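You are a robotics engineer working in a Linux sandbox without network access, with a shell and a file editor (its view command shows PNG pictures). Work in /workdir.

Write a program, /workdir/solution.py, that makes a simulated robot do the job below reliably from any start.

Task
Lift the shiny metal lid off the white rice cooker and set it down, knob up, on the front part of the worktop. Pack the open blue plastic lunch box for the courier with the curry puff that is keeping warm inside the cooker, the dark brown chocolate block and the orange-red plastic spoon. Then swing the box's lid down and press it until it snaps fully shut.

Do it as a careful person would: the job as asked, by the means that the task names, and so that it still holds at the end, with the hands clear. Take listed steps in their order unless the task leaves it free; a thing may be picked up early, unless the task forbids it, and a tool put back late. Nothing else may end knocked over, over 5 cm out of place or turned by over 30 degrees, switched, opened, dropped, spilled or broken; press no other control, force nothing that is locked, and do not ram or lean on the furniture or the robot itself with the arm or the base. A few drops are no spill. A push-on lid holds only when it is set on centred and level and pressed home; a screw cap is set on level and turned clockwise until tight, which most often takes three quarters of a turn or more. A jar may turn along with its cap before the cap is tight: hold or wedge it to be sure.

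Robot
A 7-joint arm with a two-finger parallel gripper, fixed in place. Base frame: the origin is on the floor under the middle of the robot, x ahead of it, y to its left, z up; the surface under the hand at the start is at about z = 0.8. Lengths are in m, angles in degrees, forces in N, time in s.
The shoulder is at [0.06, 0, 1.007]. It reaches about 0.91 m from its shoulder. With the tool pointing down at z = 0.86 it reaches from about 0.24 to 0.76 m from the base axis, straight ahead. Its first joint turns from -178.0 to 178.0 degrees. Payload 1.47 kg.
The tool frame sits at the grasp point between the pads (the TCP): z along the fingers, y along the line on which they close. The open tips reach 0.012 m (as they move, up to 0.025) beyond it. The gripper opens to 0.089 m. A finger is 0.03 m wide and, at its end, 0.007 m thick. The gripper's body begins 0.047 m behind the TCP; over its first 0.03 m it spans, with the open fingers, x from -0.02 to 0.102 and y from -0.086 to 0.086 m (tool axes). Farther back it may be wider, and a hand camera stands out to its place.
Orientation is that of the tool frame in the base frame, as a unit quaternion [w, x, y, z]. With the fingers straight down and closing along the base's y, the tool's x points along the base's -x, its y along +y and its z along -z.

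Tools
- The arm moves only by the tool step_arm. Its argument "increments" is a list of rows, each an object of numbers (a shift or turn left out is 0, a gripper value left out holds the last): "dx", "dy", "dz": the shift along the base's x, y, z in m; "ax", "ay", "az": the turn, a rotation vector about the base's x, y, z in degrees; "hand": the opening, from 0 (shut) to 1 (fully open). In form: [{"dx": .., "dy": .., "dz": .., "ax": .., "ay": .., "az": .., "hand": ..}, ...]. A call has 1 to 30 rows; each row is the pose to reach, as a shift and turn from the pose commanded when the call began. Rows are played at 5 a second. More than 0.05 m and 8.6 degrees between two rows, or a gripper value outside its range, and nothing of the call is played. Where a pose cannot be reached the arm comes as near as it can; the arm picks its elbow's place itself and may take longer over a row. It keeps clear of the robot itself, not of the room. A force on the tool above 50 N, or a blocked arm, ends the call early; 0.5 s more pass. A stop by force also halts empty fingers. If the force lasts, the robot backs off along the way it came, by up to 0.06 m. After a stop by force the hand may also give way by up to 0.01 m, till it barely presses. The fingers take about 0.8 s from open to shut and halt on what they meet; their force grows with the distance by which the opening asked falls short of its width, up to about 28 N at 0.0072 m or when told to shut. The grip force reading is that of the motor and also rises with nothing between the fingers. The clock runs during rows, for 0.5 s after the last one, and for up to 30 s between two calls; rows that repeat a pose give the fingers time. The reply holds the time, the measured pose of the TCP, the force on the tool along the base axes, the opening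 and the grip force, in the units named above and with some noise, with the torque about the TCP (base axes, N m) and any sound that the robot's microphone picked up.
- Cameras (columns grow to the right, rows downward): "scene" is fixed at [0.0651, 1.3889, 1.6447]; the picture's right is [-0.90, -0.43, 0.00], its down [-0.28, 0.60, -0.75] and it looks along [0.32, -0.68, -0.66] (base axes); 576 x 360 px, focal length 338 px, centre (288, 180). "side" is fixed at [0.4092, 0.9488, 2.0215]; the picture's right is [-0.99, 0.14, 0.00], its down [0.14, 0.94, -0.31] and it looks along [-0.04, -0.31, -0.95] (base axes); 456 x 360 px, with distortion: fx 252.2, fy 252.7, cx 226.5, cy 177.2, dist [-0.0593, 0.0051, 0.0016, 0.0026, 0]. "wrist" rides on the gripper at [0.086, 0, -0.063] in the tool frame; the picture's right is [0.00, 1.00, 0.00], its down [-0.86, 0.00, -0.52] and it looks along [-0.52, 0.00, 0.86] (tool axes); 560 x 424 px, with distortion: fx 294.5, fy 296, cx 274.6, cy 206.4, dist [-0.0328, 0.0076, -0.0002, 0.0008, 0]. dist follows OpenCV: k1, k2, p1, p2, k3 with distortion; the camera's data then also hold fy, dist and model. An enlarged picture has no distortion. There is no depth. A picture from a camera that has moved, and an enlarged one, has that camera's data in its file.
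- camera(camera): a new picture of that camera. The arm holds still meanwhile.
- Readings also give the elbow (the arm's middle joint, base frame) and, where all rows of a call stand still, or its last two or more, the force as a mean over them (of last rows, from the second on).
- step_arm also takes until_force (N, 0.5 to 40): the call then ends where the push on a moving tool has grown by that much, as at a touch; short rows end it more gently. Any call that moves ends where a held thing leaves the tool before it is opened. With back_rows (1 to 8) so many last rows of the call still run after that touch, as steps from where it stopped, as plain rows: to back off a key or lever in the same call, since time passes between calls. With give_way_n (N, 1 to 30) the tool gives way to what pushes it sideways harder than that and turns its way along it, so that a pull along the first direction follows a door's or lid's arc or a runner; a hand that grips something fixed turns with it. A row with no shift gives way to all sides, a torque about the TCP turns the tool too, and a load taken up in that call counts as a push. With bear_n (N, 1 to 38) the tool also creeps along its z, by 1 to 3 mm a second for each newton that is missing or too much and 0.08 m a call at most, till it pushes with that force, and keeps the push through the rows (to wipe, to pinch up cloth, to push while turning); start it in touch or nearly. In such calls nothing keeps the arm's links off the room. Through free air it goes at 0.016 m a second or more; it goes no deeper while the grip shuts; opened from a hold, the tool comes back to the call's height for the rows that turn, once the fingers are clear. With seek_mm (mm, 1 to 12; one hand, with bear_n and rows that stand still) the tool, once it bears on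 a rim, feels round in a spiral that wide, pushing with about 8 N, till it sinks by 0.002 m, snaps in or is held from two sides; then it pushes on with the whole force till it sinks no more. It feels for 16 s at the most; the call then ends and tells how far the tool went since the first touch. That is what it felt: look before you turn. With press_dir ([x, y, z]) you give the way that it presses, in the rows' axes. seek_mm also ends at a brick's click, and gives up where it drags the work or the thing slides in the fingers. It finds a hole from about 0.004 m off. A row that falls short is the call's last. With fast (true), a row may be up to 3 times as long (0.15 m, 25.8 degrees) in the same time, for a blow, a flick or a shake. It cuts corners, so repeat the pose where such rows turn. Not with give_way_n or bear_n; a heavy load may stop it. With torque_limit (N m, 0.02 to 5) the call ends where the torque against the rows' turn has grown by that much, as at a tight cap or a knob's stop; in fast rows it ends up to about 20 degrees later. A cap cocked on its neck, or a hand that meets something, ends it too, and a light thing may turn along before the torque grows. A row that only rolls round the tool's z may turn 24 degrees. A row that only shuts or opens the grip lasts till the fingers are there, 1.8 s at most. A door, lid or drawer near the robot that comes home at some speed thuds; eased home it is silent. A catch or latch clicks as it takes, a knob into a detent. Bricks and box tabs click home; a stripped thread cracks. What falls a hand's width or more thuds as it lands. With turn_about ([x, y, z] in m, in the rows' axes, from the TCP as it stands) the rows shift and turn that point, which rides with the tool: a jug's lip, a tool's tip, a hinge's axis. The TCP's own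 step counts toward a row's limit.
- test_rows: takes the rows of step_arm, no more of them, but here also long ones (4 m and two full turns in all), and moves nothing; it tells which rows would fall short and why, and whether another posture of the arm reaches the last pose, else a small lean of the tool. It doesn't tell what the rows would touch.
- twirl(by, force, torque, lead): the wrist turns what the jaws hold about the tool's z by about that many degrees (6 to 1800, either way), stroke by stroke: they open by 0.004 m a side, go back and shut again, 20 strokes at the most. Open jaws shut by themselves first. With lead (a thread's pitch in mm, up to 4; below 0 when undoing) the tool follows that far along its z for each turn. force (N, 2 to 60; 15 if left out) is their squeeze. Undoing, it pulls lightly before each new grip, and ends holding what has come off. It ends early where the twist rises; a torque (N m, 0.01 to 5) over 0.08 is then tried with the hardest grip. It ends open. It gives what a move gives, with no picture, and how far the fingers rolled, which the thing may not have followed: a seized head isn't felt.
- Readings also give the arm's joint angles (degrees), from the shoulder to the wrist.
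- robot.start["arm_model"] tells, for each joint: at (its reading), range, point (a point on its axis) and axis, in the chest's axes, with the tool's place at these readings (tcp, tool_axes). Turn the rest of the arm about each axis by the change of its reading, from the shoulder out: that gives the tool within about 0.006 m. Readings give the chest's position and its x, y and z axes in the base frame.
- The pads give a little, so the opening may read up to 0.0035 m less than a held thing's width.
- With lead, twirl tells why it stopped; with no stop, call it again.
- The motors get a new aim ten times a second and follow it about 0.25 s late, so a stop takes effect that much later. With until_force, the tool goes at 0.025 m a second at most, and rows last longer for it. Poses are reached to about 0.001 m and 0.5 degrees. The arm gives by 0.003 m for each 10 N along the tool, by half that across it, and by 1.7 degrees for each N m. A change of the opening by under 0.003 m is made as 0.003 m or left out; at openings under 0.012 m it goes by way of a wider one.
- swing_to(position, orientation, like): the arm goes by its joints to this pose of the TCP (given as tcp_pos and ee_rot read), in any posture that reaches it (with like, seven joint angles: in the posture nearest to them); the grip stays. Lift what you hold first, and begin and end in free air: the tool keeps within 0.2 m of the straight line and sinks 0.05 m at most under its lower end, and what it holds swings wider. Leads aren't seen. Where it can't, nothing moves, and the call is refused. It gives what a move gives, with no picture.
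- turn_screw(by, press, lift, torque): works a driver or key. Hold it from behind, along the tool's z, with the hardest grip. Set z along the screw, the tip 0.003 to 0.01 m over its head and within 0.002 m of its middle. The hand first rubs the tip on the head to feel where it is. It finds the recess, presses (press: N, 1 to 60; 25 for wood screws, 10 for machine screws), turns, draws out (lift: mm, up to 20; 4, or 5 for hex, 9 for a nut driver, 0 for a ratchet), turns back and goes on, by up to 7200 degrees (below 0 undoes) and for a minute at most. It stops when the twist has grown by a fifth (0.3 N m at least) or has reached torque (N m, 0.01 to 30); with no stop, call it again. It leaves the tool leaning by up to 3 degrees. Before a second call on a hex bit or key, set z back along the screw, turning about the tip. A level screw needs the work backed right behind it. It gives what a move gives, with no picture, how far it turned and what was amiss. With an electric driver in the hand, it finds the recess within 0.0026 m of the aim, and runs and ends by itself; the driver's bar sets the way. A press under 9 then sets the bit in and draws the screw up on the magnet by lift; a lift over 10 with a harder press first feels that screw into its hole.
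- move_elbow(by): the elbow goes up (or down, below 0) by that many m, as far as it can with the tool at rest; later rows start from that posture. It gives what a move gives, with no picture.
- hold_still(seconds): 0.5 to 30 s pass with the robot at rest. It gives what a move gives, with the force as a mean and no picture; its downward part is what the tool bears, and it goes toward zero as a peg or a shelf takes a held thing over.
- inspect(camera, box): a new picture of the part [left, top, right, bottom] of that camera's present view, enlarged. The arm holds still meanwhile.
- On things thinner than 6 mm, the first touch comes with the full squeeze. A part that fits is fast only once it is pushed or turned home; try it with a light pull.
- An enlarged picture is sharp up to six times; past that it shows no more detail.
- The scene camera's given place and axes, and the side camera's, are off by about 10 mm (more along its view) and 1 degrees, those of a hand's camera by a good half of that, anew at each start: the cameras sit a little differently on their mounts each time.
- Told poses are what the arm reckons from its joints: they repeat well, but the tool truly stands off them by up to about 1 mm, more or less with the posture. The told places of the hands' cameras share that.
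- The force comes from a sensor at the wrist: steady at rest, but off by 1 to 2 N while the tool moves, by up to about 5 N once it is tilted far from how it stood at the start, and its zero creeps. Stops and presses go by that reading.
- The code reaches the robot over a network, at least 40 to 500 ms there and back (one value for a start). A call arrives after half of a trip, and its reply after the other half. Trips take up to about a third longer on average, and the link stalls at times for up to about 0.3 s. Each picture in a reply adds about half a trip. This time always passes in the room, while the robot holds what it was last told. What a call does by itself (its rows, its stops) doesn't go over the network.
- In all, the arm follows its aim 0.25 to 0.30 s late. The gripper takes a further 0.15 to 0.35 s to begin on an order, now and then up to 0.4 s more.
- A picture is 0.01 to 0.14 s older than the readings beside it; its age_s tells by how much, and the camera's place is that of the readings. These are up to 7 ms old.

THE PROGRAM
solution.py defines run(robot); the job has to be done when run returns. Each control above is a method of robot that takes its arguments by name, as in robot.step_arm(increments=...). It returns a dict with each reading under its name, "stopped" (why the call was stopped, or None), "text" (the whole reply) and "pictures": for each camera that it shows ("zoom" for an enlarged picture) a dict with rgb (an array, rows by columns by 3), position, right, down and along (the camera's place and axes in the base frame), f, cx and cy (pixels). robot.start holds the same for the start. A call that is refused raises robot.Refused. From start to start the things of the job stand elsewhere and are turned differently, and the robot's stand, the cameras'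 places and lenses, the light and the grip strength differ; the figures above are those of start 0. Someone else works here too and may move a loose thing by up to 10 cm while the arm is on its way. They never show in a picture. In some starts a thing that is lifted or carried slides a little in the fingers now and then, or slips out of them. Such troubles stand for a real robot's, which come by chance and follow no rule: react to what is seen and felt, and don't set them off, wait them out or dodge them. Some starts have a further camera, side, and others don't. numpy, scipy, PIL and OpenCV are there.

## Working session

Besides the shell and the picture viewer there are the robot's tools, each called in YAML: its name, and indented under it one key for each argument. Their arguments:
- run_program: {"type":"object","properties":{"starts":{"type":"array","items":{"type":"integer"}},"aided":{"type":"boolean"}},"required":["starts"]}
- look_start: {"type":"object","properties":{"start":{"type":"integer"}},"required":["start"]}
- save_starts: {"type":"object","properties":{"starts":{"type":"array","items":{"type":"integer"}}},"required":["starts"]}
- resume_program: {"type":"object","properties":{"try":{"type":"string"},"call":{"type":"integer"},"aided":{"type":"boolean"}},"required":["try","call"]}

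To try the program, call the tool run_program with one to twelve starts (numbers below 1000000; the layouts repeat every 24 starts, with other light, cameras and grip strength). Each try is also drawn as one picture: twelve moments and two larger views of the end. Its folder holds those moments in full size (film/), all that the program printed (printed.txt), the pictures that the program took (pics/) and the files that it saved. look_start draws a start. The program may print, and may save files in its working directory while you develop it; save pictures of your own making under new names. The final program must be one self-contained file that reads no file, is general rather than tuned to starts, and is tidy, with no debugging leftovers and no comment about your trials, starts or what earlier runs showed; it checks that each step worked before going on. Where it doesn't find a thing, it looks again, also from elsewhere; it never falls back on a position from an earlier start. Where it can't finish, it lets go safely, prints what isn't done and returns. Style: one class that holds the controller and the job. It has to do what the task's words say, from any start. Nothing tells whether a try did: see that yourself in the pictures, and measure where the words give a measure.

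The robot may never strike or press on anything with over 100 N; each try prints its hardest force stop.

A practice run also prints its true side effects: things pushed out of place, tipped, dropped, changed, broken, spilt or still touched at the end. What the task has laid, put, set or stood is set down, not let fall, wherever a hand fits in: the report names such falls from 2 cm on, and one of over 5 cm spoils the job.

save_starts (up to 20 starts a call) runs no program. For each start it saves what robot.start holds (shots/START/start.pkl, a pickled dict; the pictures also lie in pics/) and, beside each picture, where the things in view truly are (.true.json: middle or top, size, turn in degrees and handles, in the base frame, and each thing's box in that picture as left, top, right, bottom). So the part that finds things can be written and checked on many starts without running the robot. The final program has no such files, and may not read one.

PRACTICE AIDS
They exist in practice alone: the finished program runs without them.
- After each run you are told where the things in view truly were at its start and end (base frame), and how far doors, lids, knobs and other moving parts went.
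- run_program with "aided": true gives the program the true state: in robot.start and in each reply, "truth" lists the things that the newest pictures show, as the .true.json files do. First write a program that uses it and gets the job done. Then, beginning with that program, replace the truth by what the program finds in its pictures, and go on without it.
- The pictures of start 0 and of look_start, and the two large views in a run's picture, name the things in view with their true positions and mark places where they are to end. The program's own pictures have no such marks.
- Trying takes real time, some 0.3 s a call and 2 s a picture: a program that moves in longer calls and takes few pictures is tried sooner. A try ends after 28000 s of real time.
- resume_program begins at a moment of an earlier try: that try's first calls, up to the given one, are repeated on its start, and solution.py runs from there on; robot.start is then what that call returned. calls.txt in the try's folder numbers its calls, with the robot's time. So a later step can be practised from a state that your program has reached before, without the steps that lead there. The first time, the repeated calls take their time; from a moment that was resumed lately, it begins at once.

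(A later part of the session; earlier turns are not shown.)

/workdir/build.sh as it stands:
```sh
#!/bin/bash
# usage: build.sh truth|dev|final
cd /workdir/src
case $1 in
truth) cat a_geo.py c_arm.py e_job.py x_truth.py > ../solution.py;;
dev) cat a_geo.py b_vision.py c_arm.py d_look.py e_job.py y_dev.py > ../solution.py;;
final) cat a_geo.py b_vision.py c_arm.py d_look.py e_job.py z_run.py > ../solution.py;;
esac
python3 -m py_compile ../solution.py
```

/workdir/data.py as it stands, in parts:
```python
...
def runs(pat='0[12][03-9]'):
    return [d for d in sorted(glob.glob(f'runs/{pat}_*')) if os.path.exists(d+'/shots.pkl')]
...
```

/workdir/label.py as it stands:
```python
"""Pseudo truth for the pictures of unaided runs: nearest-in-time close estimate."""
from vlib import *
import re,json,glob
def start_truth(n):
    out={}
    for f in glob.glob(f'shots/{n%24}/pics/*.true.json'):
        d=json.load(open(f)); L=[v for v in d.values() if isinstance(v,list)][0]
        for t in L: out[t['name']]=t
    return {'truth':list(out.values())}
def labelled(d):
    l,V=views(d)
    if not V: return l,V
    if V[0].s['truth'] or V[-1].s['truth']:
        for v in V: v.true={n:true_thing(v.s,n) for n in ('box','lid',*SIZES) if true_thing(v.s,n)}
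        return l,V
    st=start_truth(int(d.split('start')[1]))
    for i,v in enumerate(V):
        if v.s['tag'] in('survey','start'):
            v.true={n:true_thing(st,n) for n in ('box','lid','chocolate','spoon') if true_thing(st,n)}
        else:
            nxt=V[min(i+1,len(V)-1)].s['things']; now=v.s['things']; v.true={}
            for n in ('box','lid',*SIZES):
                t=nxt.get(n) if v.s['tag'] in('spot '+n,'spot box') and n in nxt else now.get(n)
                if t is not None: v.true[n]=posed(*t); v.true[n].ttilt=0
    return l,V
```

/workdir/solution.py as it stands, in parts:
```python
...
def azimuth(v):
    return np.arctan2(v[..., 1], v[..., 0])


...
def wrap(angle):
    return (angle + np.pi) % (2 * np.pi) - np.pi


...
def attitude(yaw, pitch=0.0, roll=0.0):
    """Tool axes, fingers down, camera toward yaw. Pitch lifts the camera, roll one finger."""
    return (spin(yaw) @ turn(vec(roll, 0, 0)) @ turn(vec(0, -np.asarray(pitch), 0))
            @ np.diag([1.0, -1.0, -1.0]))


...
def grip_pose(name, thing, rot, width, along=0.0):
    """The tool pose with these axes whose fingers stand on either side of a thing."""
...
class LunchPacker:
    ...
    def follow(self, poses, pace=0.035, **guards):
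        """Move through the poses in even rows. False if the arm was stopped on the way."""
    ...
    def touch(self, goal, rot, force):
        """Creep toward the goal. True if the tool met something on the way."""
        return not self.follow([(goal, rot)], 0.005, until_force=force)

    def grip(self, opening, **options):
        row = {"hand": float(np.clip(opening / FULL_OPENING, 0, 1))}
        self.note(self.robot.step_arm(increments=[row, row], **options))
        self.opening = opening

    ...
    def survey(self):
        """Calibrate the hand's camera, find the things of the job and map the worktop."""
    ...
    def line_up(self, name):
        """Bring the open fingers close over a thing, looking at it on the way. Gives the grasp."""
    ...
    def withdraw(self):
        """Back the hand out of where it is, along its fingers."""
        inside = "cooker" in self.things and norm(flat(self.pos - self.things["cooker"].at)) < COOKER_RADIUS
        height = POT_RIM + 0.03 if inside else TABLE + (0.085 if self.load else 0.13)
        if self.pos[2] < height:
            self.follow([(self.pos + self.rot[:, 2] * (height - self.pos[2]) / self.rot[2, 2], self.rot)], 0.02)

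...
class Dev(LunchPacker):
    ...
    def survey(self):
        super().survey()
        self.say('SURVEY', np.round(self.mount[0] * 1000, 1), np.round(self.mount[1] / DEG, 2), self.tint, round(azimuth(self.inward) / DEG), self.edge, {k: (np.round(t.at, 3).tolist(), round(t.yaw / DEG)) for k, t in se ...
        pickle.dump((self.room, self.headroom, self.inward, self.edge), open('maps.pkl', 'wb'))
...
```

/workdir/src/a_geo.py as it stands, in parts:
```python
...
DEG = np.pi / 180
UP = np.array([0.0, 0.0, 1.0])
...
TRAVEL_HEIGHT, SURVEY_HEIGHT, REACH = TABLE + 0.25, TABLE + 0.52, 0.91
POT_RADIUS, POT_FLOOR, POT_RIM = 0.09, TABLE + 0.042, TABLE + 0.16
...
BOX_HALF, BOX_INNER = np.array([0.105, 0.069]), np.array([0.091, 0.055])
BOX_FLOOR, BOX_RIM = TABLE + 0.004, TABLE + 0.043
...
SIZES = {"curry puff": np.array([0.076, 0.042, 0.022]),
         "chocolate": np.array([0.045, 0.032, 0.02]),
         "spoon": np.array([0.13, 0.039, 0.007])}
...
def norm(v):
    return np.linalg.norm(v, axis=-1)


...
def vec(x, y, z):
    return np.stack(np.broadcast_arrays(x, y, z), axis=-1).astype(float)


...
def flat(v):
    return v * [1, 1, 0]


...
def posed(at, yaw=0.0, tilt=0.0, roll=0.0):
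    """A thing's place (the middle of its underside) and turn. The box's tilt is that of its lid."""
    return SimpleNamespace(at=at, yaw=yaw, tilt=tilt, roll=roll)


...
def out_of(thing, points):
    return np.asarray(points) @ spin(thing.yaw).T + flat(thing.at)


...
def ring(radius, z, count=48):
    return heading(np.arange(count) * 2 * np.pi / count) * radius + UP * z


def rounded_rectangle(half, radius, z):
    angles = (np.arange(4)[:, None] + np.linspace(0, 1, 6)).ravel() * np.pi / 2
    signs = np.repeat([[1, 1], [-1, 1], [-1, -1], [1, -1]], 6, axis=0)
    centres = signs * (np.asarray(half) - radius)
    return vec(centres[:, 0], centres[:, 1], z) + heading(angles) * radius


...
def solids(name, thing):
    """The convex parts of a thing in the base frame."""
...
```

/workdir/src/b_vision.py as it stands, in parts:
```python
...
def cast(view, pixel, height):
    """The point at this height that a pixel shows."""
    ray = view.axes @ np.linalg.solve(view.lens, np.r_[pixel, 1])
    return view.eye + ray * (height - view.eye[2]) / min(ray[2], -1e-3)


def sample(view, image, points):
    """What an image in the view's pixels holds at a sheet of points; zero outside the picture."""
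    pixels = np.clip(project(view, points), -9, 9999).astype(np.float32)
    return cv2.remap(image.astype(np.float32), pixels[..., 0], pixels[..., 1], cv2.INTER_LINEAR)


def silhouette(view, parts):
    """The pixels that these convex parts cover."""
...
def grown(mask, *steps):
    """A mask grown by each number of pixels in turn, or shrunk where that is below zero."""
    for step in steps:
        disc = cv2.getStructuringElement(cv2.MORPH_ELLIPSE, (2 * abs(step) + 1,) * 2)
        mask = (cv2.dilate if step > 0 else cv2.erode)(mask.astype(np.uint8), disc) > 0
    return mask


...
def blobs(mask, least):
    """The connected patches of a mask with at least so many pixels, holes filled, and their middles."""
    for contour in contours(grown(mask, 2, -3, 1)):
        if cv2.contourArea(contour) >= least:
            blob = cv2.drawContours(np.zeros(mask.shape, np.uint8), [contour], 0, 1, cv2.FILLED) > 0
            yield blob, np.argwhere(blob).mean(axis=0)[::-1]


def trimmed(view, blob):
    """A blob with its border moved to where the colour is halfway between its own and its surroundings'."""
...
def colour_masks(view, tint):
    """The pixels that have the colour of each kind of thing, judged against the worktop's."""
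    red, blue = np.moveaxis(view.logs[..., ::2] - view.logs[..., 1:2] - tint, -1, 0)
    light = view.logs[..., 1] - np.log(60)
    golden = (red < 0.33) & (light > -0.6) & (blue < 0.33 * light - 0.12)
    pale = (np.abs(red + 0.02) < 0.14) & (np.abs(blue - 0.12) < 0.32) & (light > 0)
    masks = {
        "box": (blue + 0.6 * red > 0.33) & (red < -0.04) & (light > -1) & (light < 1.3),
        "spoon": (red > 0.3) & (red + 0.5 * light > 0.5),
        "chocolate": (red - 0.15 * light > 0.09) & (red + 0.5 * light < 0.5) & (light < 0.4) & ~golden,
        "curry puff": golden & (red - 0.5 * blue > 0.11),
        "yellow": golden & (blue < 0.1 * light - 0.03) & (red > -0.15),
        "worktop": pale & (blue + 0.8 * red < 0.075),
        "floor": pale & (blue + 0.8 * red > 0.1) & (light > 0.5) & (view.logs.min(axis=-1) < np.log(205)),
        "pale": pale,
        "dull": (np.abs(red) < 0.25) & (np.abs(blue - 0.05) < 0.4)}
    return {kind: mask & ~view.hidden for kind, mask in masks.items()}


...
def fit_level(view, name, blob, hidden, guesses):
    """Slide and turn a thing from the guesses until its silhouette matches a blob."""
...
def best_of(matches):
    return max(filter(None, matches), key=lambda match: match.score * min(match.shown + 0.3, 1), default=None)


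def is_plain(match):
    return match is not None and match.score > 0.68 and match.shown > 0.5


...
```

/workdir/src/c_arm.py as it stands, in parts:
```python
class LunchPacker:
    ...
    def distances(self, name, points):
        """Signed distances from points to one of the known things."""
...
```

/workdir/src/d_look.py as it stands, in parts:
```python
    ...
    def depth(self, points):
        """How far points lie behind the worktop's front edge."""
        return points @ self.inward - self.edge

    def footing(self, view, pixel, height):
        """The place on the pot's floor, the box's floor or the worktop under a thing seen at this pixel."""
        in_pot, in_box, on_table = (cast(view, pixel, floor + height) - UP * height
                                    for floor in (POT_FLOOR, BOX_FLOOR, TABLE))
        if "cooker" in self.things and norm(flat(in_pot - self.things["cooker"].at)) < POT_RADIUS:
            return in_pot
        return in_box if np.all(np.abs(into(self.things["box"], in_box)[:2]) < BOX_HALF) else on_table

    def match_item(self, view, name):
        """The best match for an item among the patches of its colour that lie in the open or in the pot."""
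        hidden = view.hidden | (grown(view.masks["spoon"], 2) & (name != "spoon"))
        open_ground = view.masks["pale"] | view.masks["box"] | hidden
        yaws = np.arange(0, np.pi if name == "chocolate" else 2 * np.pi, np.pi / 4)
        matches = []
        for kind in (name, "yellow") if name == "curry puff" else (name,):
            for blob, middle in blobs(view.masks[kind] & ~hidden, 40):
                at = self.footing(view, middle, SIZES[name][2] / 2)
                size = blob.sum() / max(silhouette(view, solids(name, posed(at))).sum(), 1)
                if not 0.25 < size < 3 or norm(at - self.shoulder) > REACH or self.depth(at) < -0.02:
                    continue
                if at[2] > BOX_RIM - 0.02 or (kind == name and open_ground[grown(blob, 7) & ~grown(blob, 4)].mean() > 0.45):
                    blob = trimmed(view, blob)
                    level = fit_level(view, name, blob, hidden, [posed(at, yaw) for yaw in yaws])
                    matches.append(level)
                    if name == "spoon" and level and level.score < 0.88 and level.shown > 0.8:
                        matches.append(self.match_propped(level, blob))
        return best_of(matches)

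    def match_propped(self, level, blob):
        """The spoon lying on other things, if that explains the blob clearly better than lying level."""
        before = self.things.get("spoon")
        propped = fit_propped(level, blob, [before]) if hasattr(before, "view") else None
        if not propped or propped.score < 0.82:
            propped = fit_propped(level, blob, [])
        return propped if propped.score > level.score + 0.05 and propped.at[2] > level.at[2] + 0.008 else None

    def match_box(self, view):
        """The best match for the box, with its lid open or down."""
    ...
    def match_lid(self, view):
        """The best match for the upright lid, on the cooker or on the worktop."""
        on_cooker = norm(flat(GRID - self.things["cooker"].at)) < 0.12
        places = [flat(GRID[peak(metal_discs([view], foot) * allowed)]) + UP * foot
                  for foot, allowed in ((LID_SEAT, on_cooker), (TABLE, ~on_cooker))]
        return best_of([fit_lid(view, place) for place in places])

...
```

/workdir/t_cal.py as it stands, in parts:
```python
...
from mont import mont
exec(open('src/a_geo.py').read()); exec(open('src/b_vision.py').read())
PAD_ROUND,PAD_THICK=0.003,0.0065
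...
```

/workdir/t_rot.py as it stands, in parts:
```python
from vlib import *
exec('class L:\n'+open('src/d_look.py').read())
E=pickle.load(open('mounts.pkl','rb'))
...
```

View /workdir/v/a.png

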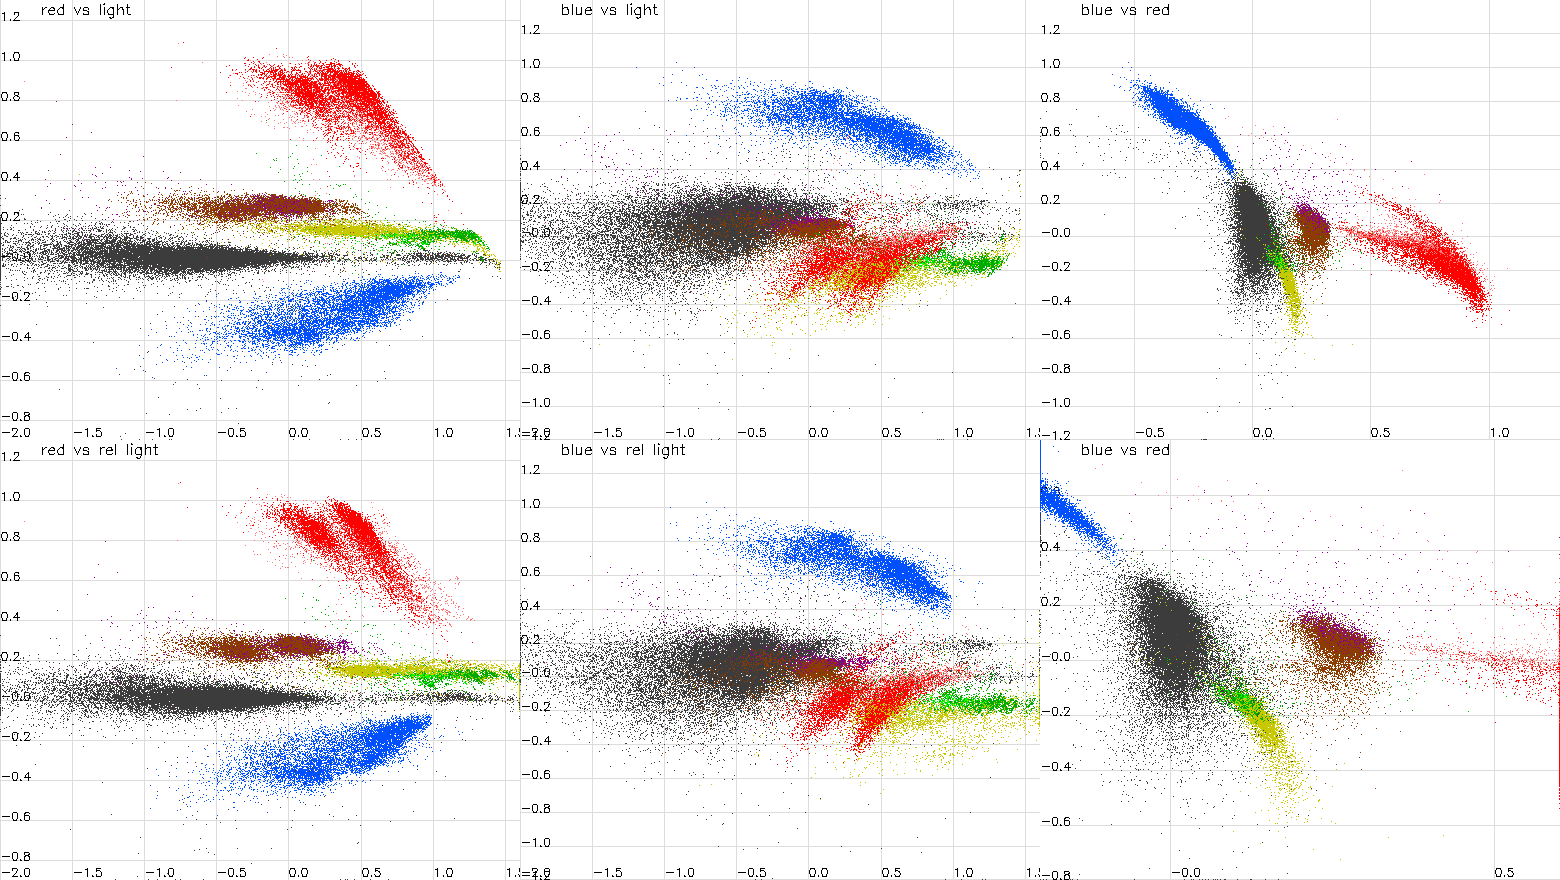

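```bash
cd /workdir && python3 - <<'E'
def sub(f,a,b):
    s=open(f).read(); assert s.count(a)==1,(f,a,s.count(a)); open(f,'w').write(s.replace(a,b))
sub('src/b_vision.py','''    golden = (red < 0.33) & (light > -0.6) & (blue < 0.33 * light - 0.12)
''','''    brown = (red + 0.25 * blue + 0.02 * light ** 2 > 0.145 + 0.03 * light) & (red > 0.1)
    yellow = ~brown & (red > -0.15) & (light > -0.6) & (blue < np.minimum(0.33 * light - 0.12, 0.13 * light - 0.03))
''')
sub('src/b_vision.py','''        "chocolate": (red - 0.15 * light > 0.09) & (red + 0.5 * light < 0.5) & (light < 0.4) & ~golden,
        "curry puff": golden & (red - 0.5 * blue > 0.11),
        "yellow": golden & (blue < 0.1 * light - 0.03) & (red > -0.15),
''','''        "chocolate": brown & (red + 0.3 * light < 0.55) & (light > -1.7) & (light < 0.85),
        "curry puff": yellow & (red - 0.5 * blue > 0.11),
        "yellow": yellow,
''')
sub('src/b_vision.py','''        "spoon": (red > 0.3) & (red + 0.5 * light > 0.5),''','''        "spoon": (red > 0.3) & (red + 0.3 * light > 0.55),''')
s=open('src/d_look.py').read()
a=s.index('    def match_item'); b=s.index('    def match_propped')
s=s[:a]+'''    def may_lie_at(self, place):
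        """Whether a place is within reach, on the worktop and not under the cooker or its lid."""
        covered = any(self.distances(name, place + UP * 0.005) < 0 for name in self.things.keys() & {"lid", "cooker"})
        return norm(place - self.shoulder) < REACH and self.depth(place) > -0.02 and not covered

    def match_item(self, view, name):
        """The best match for an item among the patches of its colour that lie in the open or in the pot."""
        colour, hidden = view.masks[name], view.hidden | (grown(view.masks["spoon"], 2) & (name != "spoon"))
        if name == "curry puff":
            mouths = [out_of(self.things["box"], rounded_rectangle(BOX_HALF - 0.004, 0.02, BOX_RIM)),
                      out_of(self.things["cooker"], ring(POT_RADIUS - 0.003, POT_RIM))]
            colour = colour | (view.masks["yellow"] & silhouette(view, mouths))
        open_ground = view.masks["pale"] | view.masks["box"]
        yaws = np.arange(0, np.pi if name == "chocolate" else 2 * np.pi, np.pi / 4)
        matches = []
        for blob, middle in blobs(colour & ~hidden, 40):
            at = self.footing(view, middle, SIZES[name][2] / 2)
            size = blob.sum() / max(silhouette(view, solids(name, posed(at))).sum(), 1)
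            around = grown(blob, 7) & ~grown(blob, 4) & ~hidden
            in_the_open = np.sum(around & open_ground) > 0.45 * np.sum(around)
            if 0.25 < size < 3 and self.may_lie_at(at) and (in_the_open or at[2] == POT_FLOOR):
                blob = trimmed(view, blob)
                level = fit_level(view, name, blob, hidden, [posed(at, yaw) for yaw in yaws])
                matches.append(level)
                if name == "spoon" and level and level.score < 0.88 and level.shown > 0.8:
                    matches.append(self.match_propped(level, blob))
        return best_of(matches)

'''+s[b:]
s=s.replace('''        in_pot, in_box, on_table = (cast(view, pixel, floor + height) - UP * height
''','''        in_pot, in_box, on_table = (flat(cast(view, pixel, floor + height)) + UP * floor
''')
open('src/d_look.py','w').write(s)
E
cat > t_items.py <<'E'
from label import *
import multiprocessing as mp
def work(d):
    l,V=labelled(d); rows=[]
    if not V: return []
    box0=l.things['box']; cooker=l.things['cooker']
    for i,v in enumerate(V):
        tag=v.s['tag']; l.things['box']=box0; l.things.pop('lid',None)
        if 'lid' in v.true and v.true['lid'].at[2]<0.85: l.things['lid']=v.true['lid']
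        if v.s['load'] or tag=='check box' or (tag=='spot box' and v.s['width']<0.01): continue
        shut=v.true.get('box',box0).tilt<1
        names=['chocolate','spoon'] if tag in('survey','start') else ['box','chocolate','spoon','curry puff'][:1 if shut else 4] if tag=='spot box' else [tag[5:]] if tag[5:] in list(SIZES) else []
        for n in names:
            t0=time.process_time()
            if tag in('survey','start'): l.things.pop('cooker',None)
            m=l.match_box(v) if n=='box' else l.match_lid(v) if n=='lid' else l.match_item(v,n)
            l.things['cooker']=cooker
            if n=='spoon' and tag=='spot spoon' and is_plain(m): l.things[n]=m
            t=v.true.get(n); dt=time.process_time()-t0
            if d.endswith('022_start7') and n=='chocolate': t=V[1].true[n]
            if d.endswith('022_start10') and n=='curry puff' and i>20: t=posed(vec(0.407,0.216,0.804),67*DEG); t.ttilt=0
            vis=np.mean(sample(v,~v.hidden,np.vstack(solids(n,t))[None])) if t and n!='lid' else 0
            if m: m=SimpleNamespace(**{k:x for k,x in vars(m).items() if k not in('view','pixels')})
            rows.append(dict(d=d,i=i,tag=tag,n=n,m=m,t=t,vis=vis,dt=dt,w=v.s['width']))
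    return rows
if __name__=='__main__':
    R=sum(mp.Pool(2).map(work,data.runs(*sys.argv[1:] or ['0[12][0-9]']),1),[]); pickle.dump(R,open('items.pkl','wb'))
E
sed -i '$d' t_items2.py; time python3 t_items.py && python3 t_items2.py | cut -c1-200
```

```text
== box spot box: 79/79 dt 0.12 err [1.3 2.5 4.5] ang [0.3 0.6 1.4] score [0.95 0.96 0.97]
== chocolate survey: 168/227 dt 0.05 err [1.4 3.1 7.5] ang [0.4 1.1 2. ] score [0.83 0.86 0.9 ]
    014_start15 0 vis 1.0 tt 0 score 0.87 shown 1.0 err 8 ang 0 tilt 0 z 0.800
    014_start15 1 vis 1.0 tt 0 score 0.85 shown 1.0 err 9 ang 0 tilt 0 z 0.800
    014_start15 3 vis 1.0 tt 0 score 0.84 shown 1.0 err 9 ang 0 tilt 0 z 0.800
== chocolate spot chocolate: 105/121 dt 0.04 err [0.9 2.3 3.3] ang [0.2 0.5 4.2] score [0.88 0.89 0.94]
    014_start9 13 vis 1.0 tt 0 score 0.94 shown 1.0 err 10 ang 0 tilt 0 z 0.800
    022_start10 14 vis 1.0 tt 0 None
    022_start10 15 vis 1.0 tt 0 None
== chocolate spot box: 40/40 dt 0.04 err [0.6 1.6 3.8] ang [0.2 0.5 0.7] score [0.93 0.93 0.94]
== spoon survey: 155/227 dt 0.05 err [1.7 3.7 7.3] ang [0.4 1.  5.4] score [0.68 0.87 0.92]
    014_start15 1 vis 1.0 tt 0 score 0.91 shown 1.0 err 8 ang 1 tilt 0 z 0.800
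    014_start15 3 vis 1.0 tt 0 score 0.91 shown 1.0 err 8 ang 1 tilt 0 z 0.800
    022_start11 2 vis 0.5 tt 0 score 0.92 shown 0.6 err 9 ang 3 tilt 0 z 0.800
    022_start3 5 vis 1.0 tt 0 score 0.81 shown 1.0 err 2 ang 5 tilt -31 z 0.810
== spoon spot spoon: 133/134 dt 0.08 err [0.6 1.5 7.2] ang [0.2 0.6 0.9] score [0.87 0.92 0.97]
    020_start53 18 vis 1.0 tt 40 score 0.92 shown 1.0 err 2 ang 0 tilt -5 z 0.843
    020_start53 19 vis 1.0 tt 40 score 0.92 shown 1.0 err 2 ang 0 tilt -9 z 0.844
    020_start53 20 vis 1.0 tt 40 score 0.93 shown 1.0 err 2 ang 0 tilt -8 z 0.843
    020_start64 25 vis 1.0 tt 180 score 0.85 shown 0.9 err 8 ang 0 tilt 0 z 0.800
== spoon spot box: 40/40 dt 0.07 err [0.6 1.5 3.7] ang [0.1 0.6 0.7] score [0.89 0.91 0.94]
== curry puff spot curry puff: 177/183 dt 0.07 err [1.5 3.6 6.8] ang [ 0.3  2.  11.1] score [0.75 0.82 0.89]
    022_start10 41 vis 1.0 tt 0 score 0.49 shown 0.8 err 43 ang 68 tilt 0 z 0.804
== curry puff spot box: 40/40 dt 0.06 err [1.8 4.1 5.4] ang [ 0.4  6.4 12.6] score [0.78 0.84 0.85]
real	1m5.351s
user	2m3.921s
sys	0m4.075s
```

```bash
cd /workdir && cat > exp_spoon.py <<'E'

class Exp(Dev):
    def run(self):
        self.survey()
        cases=[(p,r,a,pre) for pre in (0,0.002) for p,r,a in ((0,0,-0.017),(5,0,-0.017),(-5,0,-0.017),(3,3,-0.017),(12,0,-0.017),(-12,0,-0.017),(22,2,-0.017),(-22,2,-0.017),(5,0,-0.012))]
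        out=[]
        for p,r,a,pre in cases:
            try:
                def plan(name):
                    t=self.things['spoon']; opts=[]
                    for s in (0,1):
                        pose=grip_pose('spoon',t,attitude(t.yaw+s*np.pi,(1-2*s)*p*DEG,r*DEG),0.01,a)
                        opts.append(SimpleNamespace(pose=pose,width=0.01,cost=abs(wrap(t.yaw+s*np.pi-azimuth(t.at-self.shoulder)))))
                    return min(opts,key=lambda o:o.cost)
                self.plan_grasp=plan
                pos,rot,w=self.line_up('spoon')
                self.follow([(pos-rot[:,2]*0.04,rot),(pos-UP*0.004,rot)],0.005,until_force=3.5)
                z0=self.pos[2]; p0=self.pos.copy()
                if pre: self.follow([(self.pos-UP*pre,rot)],0.005)
                f1=self.reply['force'][2]
                self.grip(0); z1=self.pos[2]; f2=self.reply['force'][2]; w1=self.reply['grip_width']; g=self.reply['grasp_force']
                self.follow([(p0+UP*0.015,rot)],0.006); st=self.reply['stopped']
                w2=self.reply['grip_width']
                out.append(f"p{p} r{r} a{a} pre{pre}: dz {1000*(z0-pos[2]):.1f} rise {1000*(z1-z0):.1f} F {f1} {f2} w {w1} {w2} g {g} {(st or '')[16:50]}")
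                self.touch(p0-UP*0.003,rot,2.5); self.grip(0.024); self.withdraw()
            except Exception as e:
                out.append(f"p{p} r{r} ERR {e}"); self.grip(0.024); self.withdraw()
        open('exp.txt','w').write('\n'.join(out)+'\n')
def run(robot): Exp(robot).run()
E
./build.sh dev && cat exp_spoon.py >> solution.py
```

```text
(no output)
```

run_program:
  starts: [3,10,11]

```text
start 3: the program ran to its end; ended at 347 s after 213 calls; force stops 0; side effects: lunch box tipped; lunch box was pushed out of place; picture: runs/023_start3/film.png
truly, at the start (base frame, m): rice cooker lid middle [0.661, -0.315, 0.982], turned 180.0 degrees; worktop top [0.693, 0.127, 0.8], turned 135.0 degrees; lunch box top [0.305, -0.206, 0.804], turned -74.0 degrees; chocolate block middle [0.655, 0.228, 0.81], turned -141.0 degrees; soup spoon middle [0.453, -0.083, 0.803], turned 172.0 degrees; lunch box lid middle [0.412, -0.175, 0.91], turned to 105.0 degrees (shut 0.0, open 105.0); mixer whisk middle [0.387, -0.387, 1.078], turned to -0.0 degrees (shut 0.0, open 360.0); lunch box middle [0.305, -0.206, 0.821], turned -74.0 degrees
truly, at the end (base frame, m): rice cooker lid middle [0.661, -0.315, 0.982], turned 180.0 degrees; worktop top [0.693, 0.127, 0.8], turned 135.0 degrees; lunch box top [0.228, -0.258, 0.85], turned -67.0 degrees; chocolate block middle [0.655, 0.228, 0.81], turned -141.0 degrees; soup spoon middle [0.448, -0.087, 0.803], turned 175.0 degrees; lunch box lid middle [0.369, -0.199, 0.836], turned to 105.0 degrees (shut 0.0, open 105.0); cook lever middle [0.661, -0.185, 0.871], turned to -0.0 degrees (shut 0.0, open 16.0); rice cooker middle [0.661, -0.31, 0.875], turned 180.0 degrees; rice cooker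 pot middle [0.661, -0.315, 0.899], turned 180.0 degrees; lunch box middle [0.24, -0.253, 0.862], turned -67.0 degrees; rice cooker cord middle [0.576, -0.394, 0.812]; mixer whisk middle [0.387, -0.387, 1.078], turned to -0.0 degrees (shut 0.0, open 360.0); green canister middle [0.831, -0.209, 0.92], turned 135.0 degrees; canister lid middle [0.831, -0.209, 1.045], turned 135.0 degrees; mango middle [0.858, -0.032, 0.837], turned 120.0 degrees; stand mixer middle [0.46, -0.46, 0.924], turned -135.0 degrees
truly, parts that move: lunch box lid turns from 0 (shut) to 105 (open) degrees: 105 at the start, 104.8 to 105 on the way, 105 at the end; mixer whisk turns from 0 (shut) to 360 (open) degrees: -0 at the start, -0 to -0 on the way, -0 at the end; water temperature dial turns from 0 (shut) to 240 (open) degrees: 0 at the start, 0 to 0 on the way, 0 at the end; mixer head turns from 0 (shut) to 52 (open) degrees: 52 at the start, 52 to 52 on the way, 52 at the end; cook lever turns from 0 (shut) to 16 (open) degrees: -0 at the start, -0 to -0 on the way, -0 at the end

start 10: the program ran to its end; ended at 375 s after 183 calls; force stops 0; side effects: none; picture: runs/023_start10/film.png
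truly, at the start (base frame, m): rice cooker lid middle [0.74, 0.245, 0.982], turned -135.0 degrees; worktop top [0.45, 0.58, 0.8], turned 180.0 degrees; lunch box top [0.402, 0.173, 0.804], turned -122.0 degrees; chocolate block middle [0.402, 0.392, 0.81], turned 76.0 degrees; soup spoon middle [0.351, 0.621, 0.803], turned 54.0 degrees; lunch box lid middle [0.497, 0.114, 0.91], turned to 105.0 degrees (shut 0.0, open 105.0); mixer whisk middle [0.597, 0.0, 1.078], turned to -0.0 degrees (shut 0.0, open 360.0); water temperature dial middle [0.405, -0.24, 1.165], turned to 0.0 degrees (shut 0.0, open 240.0); dispenser tap middle [0.452, -0.24, 1.231], turned to 0.0 degrees (shut 0.0, open 60.0); mixer head middle [0.779, 0.0, 1.142], turned to 52.0 degrees (shut 0.0, open 52.0); lunch box middle [0.402, 0.173, 0.821], turned -122.0 degrees; mixer bowl middle [0.741, -0.255, 1.293], turned -120.0 degrees
truly, at the end (base frame, m): rice cooker lid middle [0.74, 0.245, 0.982], turned -135.0 degrees; worktop top [0.45, 0.58, 0.8], turned 180.0 degrees; lunch box top [0.402, 0.173, 0.804], turned -122.0 degrees; chocolate block middle [0.402, 0.392, 0.81], turned 76.0 degrees; soup spoon middle [0.453, 0.616, 0.803], turned 49.0 degrees; lunch box lid middle [0.497, 0.114, 0.91], turned to 105.0 degrees (shut 0.0, open 105.0); mango middle [0.637, 0.679, 0.842], turned -92.0 degrees; mango middle [0.671, 0.626, 0.888], turned -160.0 degrees; mango middle [0.679, 0.584, 0.837], turned 165.0 degrees; blue basin middle [0.675, 0.655, 0.849], turned 180.0 degrees; mango middle [0.711, 0.688, 0.842], turned -83.0 degrees; cook lever middle [0.648, 0.337, 0.871], turned to -0.0 degrees (shut 0.0, open 16.0); green canister middle [0.785, 0.44, 0.92], turned 180.0 degrees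; canister lid middle [0.785, 0.44, 1.045], turned 180.0 degrees; lunch box middle [0.402, 0.173, 0.821], turned -122.0 degrees
truly, parts that move: lunch box lid turns from 0 (shut) to 105 (open) degrees: 105 at the start, 105 to 105 on the way, 105 at the end; mixer whisk turns from 0 (shut) to 360 (open) degrees: -0 at the start, -0 to -0 on the way, -0 at the end; water temperature dial turns from 0 (shut) to 240 (open) degrees: 0 at the start, 0 to 0 on the way, 0 at the end; dispenser tap turns from 0 (shut) to 60 (open) degrees: 0 at the start, 0 to 0 on the way, 0 at the end; mixer head turns from 0 (shut) to 52 (open) degrees: 52 at the start, 52 to 52 on the way, 52 at the end; cook lever turns from 0 (shut) to 16 (open) degrees: -0 at the start, -0 to -0 on the way, -0 at the end; pot cupboard left door turns from 0 (shut) to 92 (open) degrees: 0 at the start, 0 to 0 on the way, 0 at the end

start 11: the program ran to its end; ended at 273 s after 164 calls; force stops 0; side effects: none; picture: runs/023_start11/film.png
truly, at the start (base frame, m): rice cooker lid middle [0.69, 0.295, 0.982], turned -135.0 degrees; worktop top [0.4, 0.63, 0.8], turned 180.0 degrees; lunch box top [0.283, 0.117, 0.804], turned -84.0 degrees; chocolate block middle [0.436, 0.61, 0.81], turned 49.0 degrees; soup spoon middle [0.315, 0.628, 0.803], turned -121.0 degrees; lunch box lid middle [0.394, 0.128, 0.91], turned to 105.0 degrees (shut 0.0, open 105.0); mixer whisk middle [0.547, 0.05, 1.078], turned to -0.0 degrees (shut 0.0, open 360.0); lunch box middle [0.283, 0.117, 0.821], turned -84.0 degrees; mixer head middle [0.729, 0.05, 1.142], turned to 52.0 degrees (shut 0.0, open 52.0); mixer bowl middle [0.691, -0.205, 1.293], turned -120.0 degrees
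truly, at the end (base frame, m): rice cooker lid middle [0.69, 0.295, 0.982], turned -135.0 degrees; worktop top [0.4, 0.63, 0.8], turned 180.0 degrees; lunch box top [0.283, 0.117, 0.804], turned -84.0 degrees; chocolate block middle [0.436, 0.61, 0.81], turned 49.0 degrees; soup spoon middle [0.324, 0.62, 0.803], turned -127.0 degrees; lunch box lid middle [0.394, 0.128, 0.91], turned to 105.0 degrees (shut 0.0, open 105.0); mango middle [0.587, 0.729, 0.842], turned -92.0 degrees; mango middle [0.621, 0.676, 0.888], turned -160.0 degrees; mango middle [0.629, 0.634, 0.837], turned 165.0 degrees; blue basin middle [0.625, 0.705, 0.849], turned 180.0 degrees; mango middle [0.661, 0.738, 0.842], turned -83.0 degrees; cook lever middle [0.598, 0.387, 0.871], turned to -0.0 degrees (shut 0.0, open 16.0); green canister middle [0.735, 0.49, 0.92], turned 180.0 degrees; canister lid middle [0.735, 0.49, 1.045], turned 180.0 degrees
truly, parts that move: lunch box lid turns from 0 (shut) to 105 (open) degrees: 105 at the start, 105 to 105 on the way, 105 at the end; mixer whisk turns from 0 (shut) to 360 (open) degrees: -0 at the start, -0 to -0 on the way, -0 at the end; mixer head turns from 0 (shut) to 52 (open) degrees: 52 at the start, 52 to 52 on the way, 52 at the end; dispenser tap turns from 0 (shut) to 60 (open) degrees: 0 at the start, 0 to 0 on the way, 0 at the end; water temperature dial turns from 0 (shut) to 240 (open) degrees: 0 at the start, 0 to 0 on the way, 0 at the end; cook lever turns from 0 (shut) to 16 (open) degrees: -0 at the start, -0 to -0 on the way, -0 at the end; pot cupboard left door turns from 0 (shut) to 92 (open) degrees: 0 at the start, 0 to 0 on the way, 0 at the end
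```

```bash
cd /workdir && ./build.sh dev; for s in 3 10 11; do echo == $s; cut -c1-130 runs/023_start$s/exp.txt; done
```

```text
== 3
p0 r0 a-0.017 pre0: dz 0.2 rise 0.2 F 0.5 0.2 w 0.01 0.01 g 24.6 
p5 r0 a-0.017 pre0: dz 0.1 rise 1.8 F 0.8 3.4 w 0.01 0.0 g 25.5 : the held thing left the tool; th
p-5 r0 a-0.017 pre0: dz 56.3 rise 0.4 F 1.2 0.3 w 0.0 0.0 g 20.3 
p3 r3 a-0.017 pre0: dz 0.5 rise 2.5 F 0.6 1.5 w 0.0 0.0 g 19.8 
p12 r0 a-0.017 pre0: dz 0.1 rise 0.1 F 0.7 0.3 w 0.01 0.01 g 24.7 
p-12 r0 ERR the hand met something over the spoon
p22 r2 a-0.017 pre0: dz 0.1 rise 0.0 F 0.7 0.0 w 0.01 0.01 g 25.0 
p-22 r2 ERR the hand met something over the spoon
p5 r0 a-0.012 pre0: dz 0.2 rise 0.2 F 0.9 0.3 w 0.01 0.01 g 24.8 
p0 r0 a-0.017 pre0.002: dz 0.3 rise 0.1 F 4.3 4.4 w 0.01 0.01 g 24.9 
p5 r0 a-0.017 pre0.002: dz 0.1 rise 1.4 F 4.4 7.4 w 0.01 0.0 g 25.1 : the held thing left the tool; th
p-5 r0 a-0.017 pre0.002: dz -0.1 rise 1.0 F 4.0 5.9 w 0.01 0.01 g 24.7 
p3 r3 a-0.017 pre0.002: dz 0.3 rise 0.3 F 3.8 3.3 w 0.01 0.0 g 25.3 : the held thing left the tool; th
p12 r0 a-0.017 pre0.002: dz 0.2 rise -0.3 F 4.2 3.7 w 0.01 0.01 g 25.1 
p-12 r0 a-0.017 pre0.002: dz -0.0 rise 0.3 F 4.0 4.5 w 0.01 0.01 g 24.9 
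p22 r2 a-0.017 pre0.002: dz -0.2 rise -0.2 F 4.6 4.2 w 0.01 0.01 g 24.9 
p-22 r2 a-0.017 pre0.002: dz 0.3 rise -0.5 F 6.6 4.6 w 0.01 0.01 g 24.9 
p5 r0 a-0.012 pre0.002: dz 0.3 rise 1.1 F 4.0 6.7 w 0.01 0.0 g 25.0 : the held thing left the tool; th
== 10
p0 r0 a-0.017 pre0: dz 0.1 rise 0.1 F 0.6 0.2 w 0.01 0.01 g 24.8 
p5 r0 a-0.017 pre0: dz -0.3 rise 2.1 F 0.6 2.4 w 0.01 0.0 g 24.7 : the held thing left the tool; th
p-5 r0 a-0.017 pre0: dz 0.0 rise 0.1 F 0.9 0.2 w 0.01 0.01 g 25.0 
p3 r3 a-0.017 pre0: dz 0.3 rise 1.1 F 0.7 2.3 w 0.01 0.0 g 24.9 : the held thing left the tool; th
p12 r0 a-0.017 pre0: dz -0.2 rise 0.2 F 0.5 0.4 w 0.01 0.01 g 25.2 
p-12 r0 ERR the arm fell short of its aim
p22 r2 a-0.017 pre0: dz -0.2 rise 0.0 F 0.4 0.0 w 0.01 0.01 g 24.9 
p-22 r2 ERR the arm fell short of its aim
p5 r0 a-0.012 pre0: dz -0.2 rise 0.2 F 0.2 0.1 w 0.01 0.01 g 24.6 
p0 r0 a-0.017 pre0.002: dz 0.1 rise 0.1 F 2.5 3.0 w 0.01 0.01 g 24.2 
p5 r0 a-0.017 pre0.002: dz 0.0 rise 1.4 F 2.5 4.8 w 0.01 0.0 g 24.9 : the held thing left the tool; th
p-5 r0 ERR the arm fell short of its aim
p3 r3 a-0.017 pre0.002: dz 0.1 rise 0.4 F 2.7 3.2 w 0.01 0.0 g 25.0 : the held thing left the tool; th
p12 r0 a-0.017 pre0.002: dz -0.2 rise 0.2 F 2.7 2.4 w 0.01 0.01 g 25.2 
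p-12 r0 ERR the arm fell short of its aim
p22 r2 a-0.017 pre0.002: dz -0.2 rise -0.2 F 2.6 3.0 w 0.01 0.01 g 24.9 
p-22 r2 ERR the arm fell short of its aim
p5 r0 a-0.012 pre0.002: dz -0.1 rise 1.6 F 2.7 5.1 w 0.01 0.0 g 24.7 : the held thing left the tool; th
== 11
p0 r0 a-0.017 pre0: dz 0.1 rise 0.1 F 1.4 0.5 w 0.01 0.01 g 22.3 
p5 r0 ERR the arm fell short of its aim
p-5 r0 a-0.017 pre0: dz -0.1 rise 2.5 F 1.1 3.1 w 0.01 0.01 g 22.7 
p3 r3 a-0.017 pre0: dz 0.4 rise 2.4 F 0.9 1.5 w 0.0 0.0 g 19.3 
p12 r0 ERR the arm fell short of its aim
p-12 r0 a-0.017 pre0: dz 0.2 rise 0.1 F 1.0 0.9 w 0.01 0.01 g 22.6 
p22 r2 ERR the arm fell short of its aim
p-22 r2 a-0.017 pre0: dz -0.0 rise 0.0 F 0.8 0.4 w 0.01 0.01 g 22.8 
p5 r0 ERR the arm fell short of its aim
p0 r0 a-0.017 pre0.002: dz 0.2 rise -0.1 F 3.5 3.6 w 0.01 0.01 g 23.1 
p5 r0 ERR the arm fell short of its aim
p-5 r0 a-0.017 pre0.002: dz -0.1 rise 1.5 F 3.3 4.3 w 0.01 0.01 g 22.4 
p3 r3 a-0.017 pre0.002: dz 0.3 rise 0.2 F 3.5 3.3 w 0.01 0.0 g 22.8 : the held thing left the tool; th
p12 r0 ERR the arm fell short of its aim
p-12 r0 a-0.017 pre0.002: dz -0.1 rise 0.0 F 3.2 3.8 w 0.01 0.01 g 22.9 
p22 r2 ERR the arm fell short of its aim
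p-22 r2 a-0.017 pre0.002: dz 0.1 rise -0.3 F 3.5 3.3 w 0.01 0.01 g 23.0 
p5 r0 a-0.012 pre0.002: dz 0.0 rise 1.5 F 3.6 5.3 w 0.01 0.0 g 23.2 : the held thing left the tool; th
```

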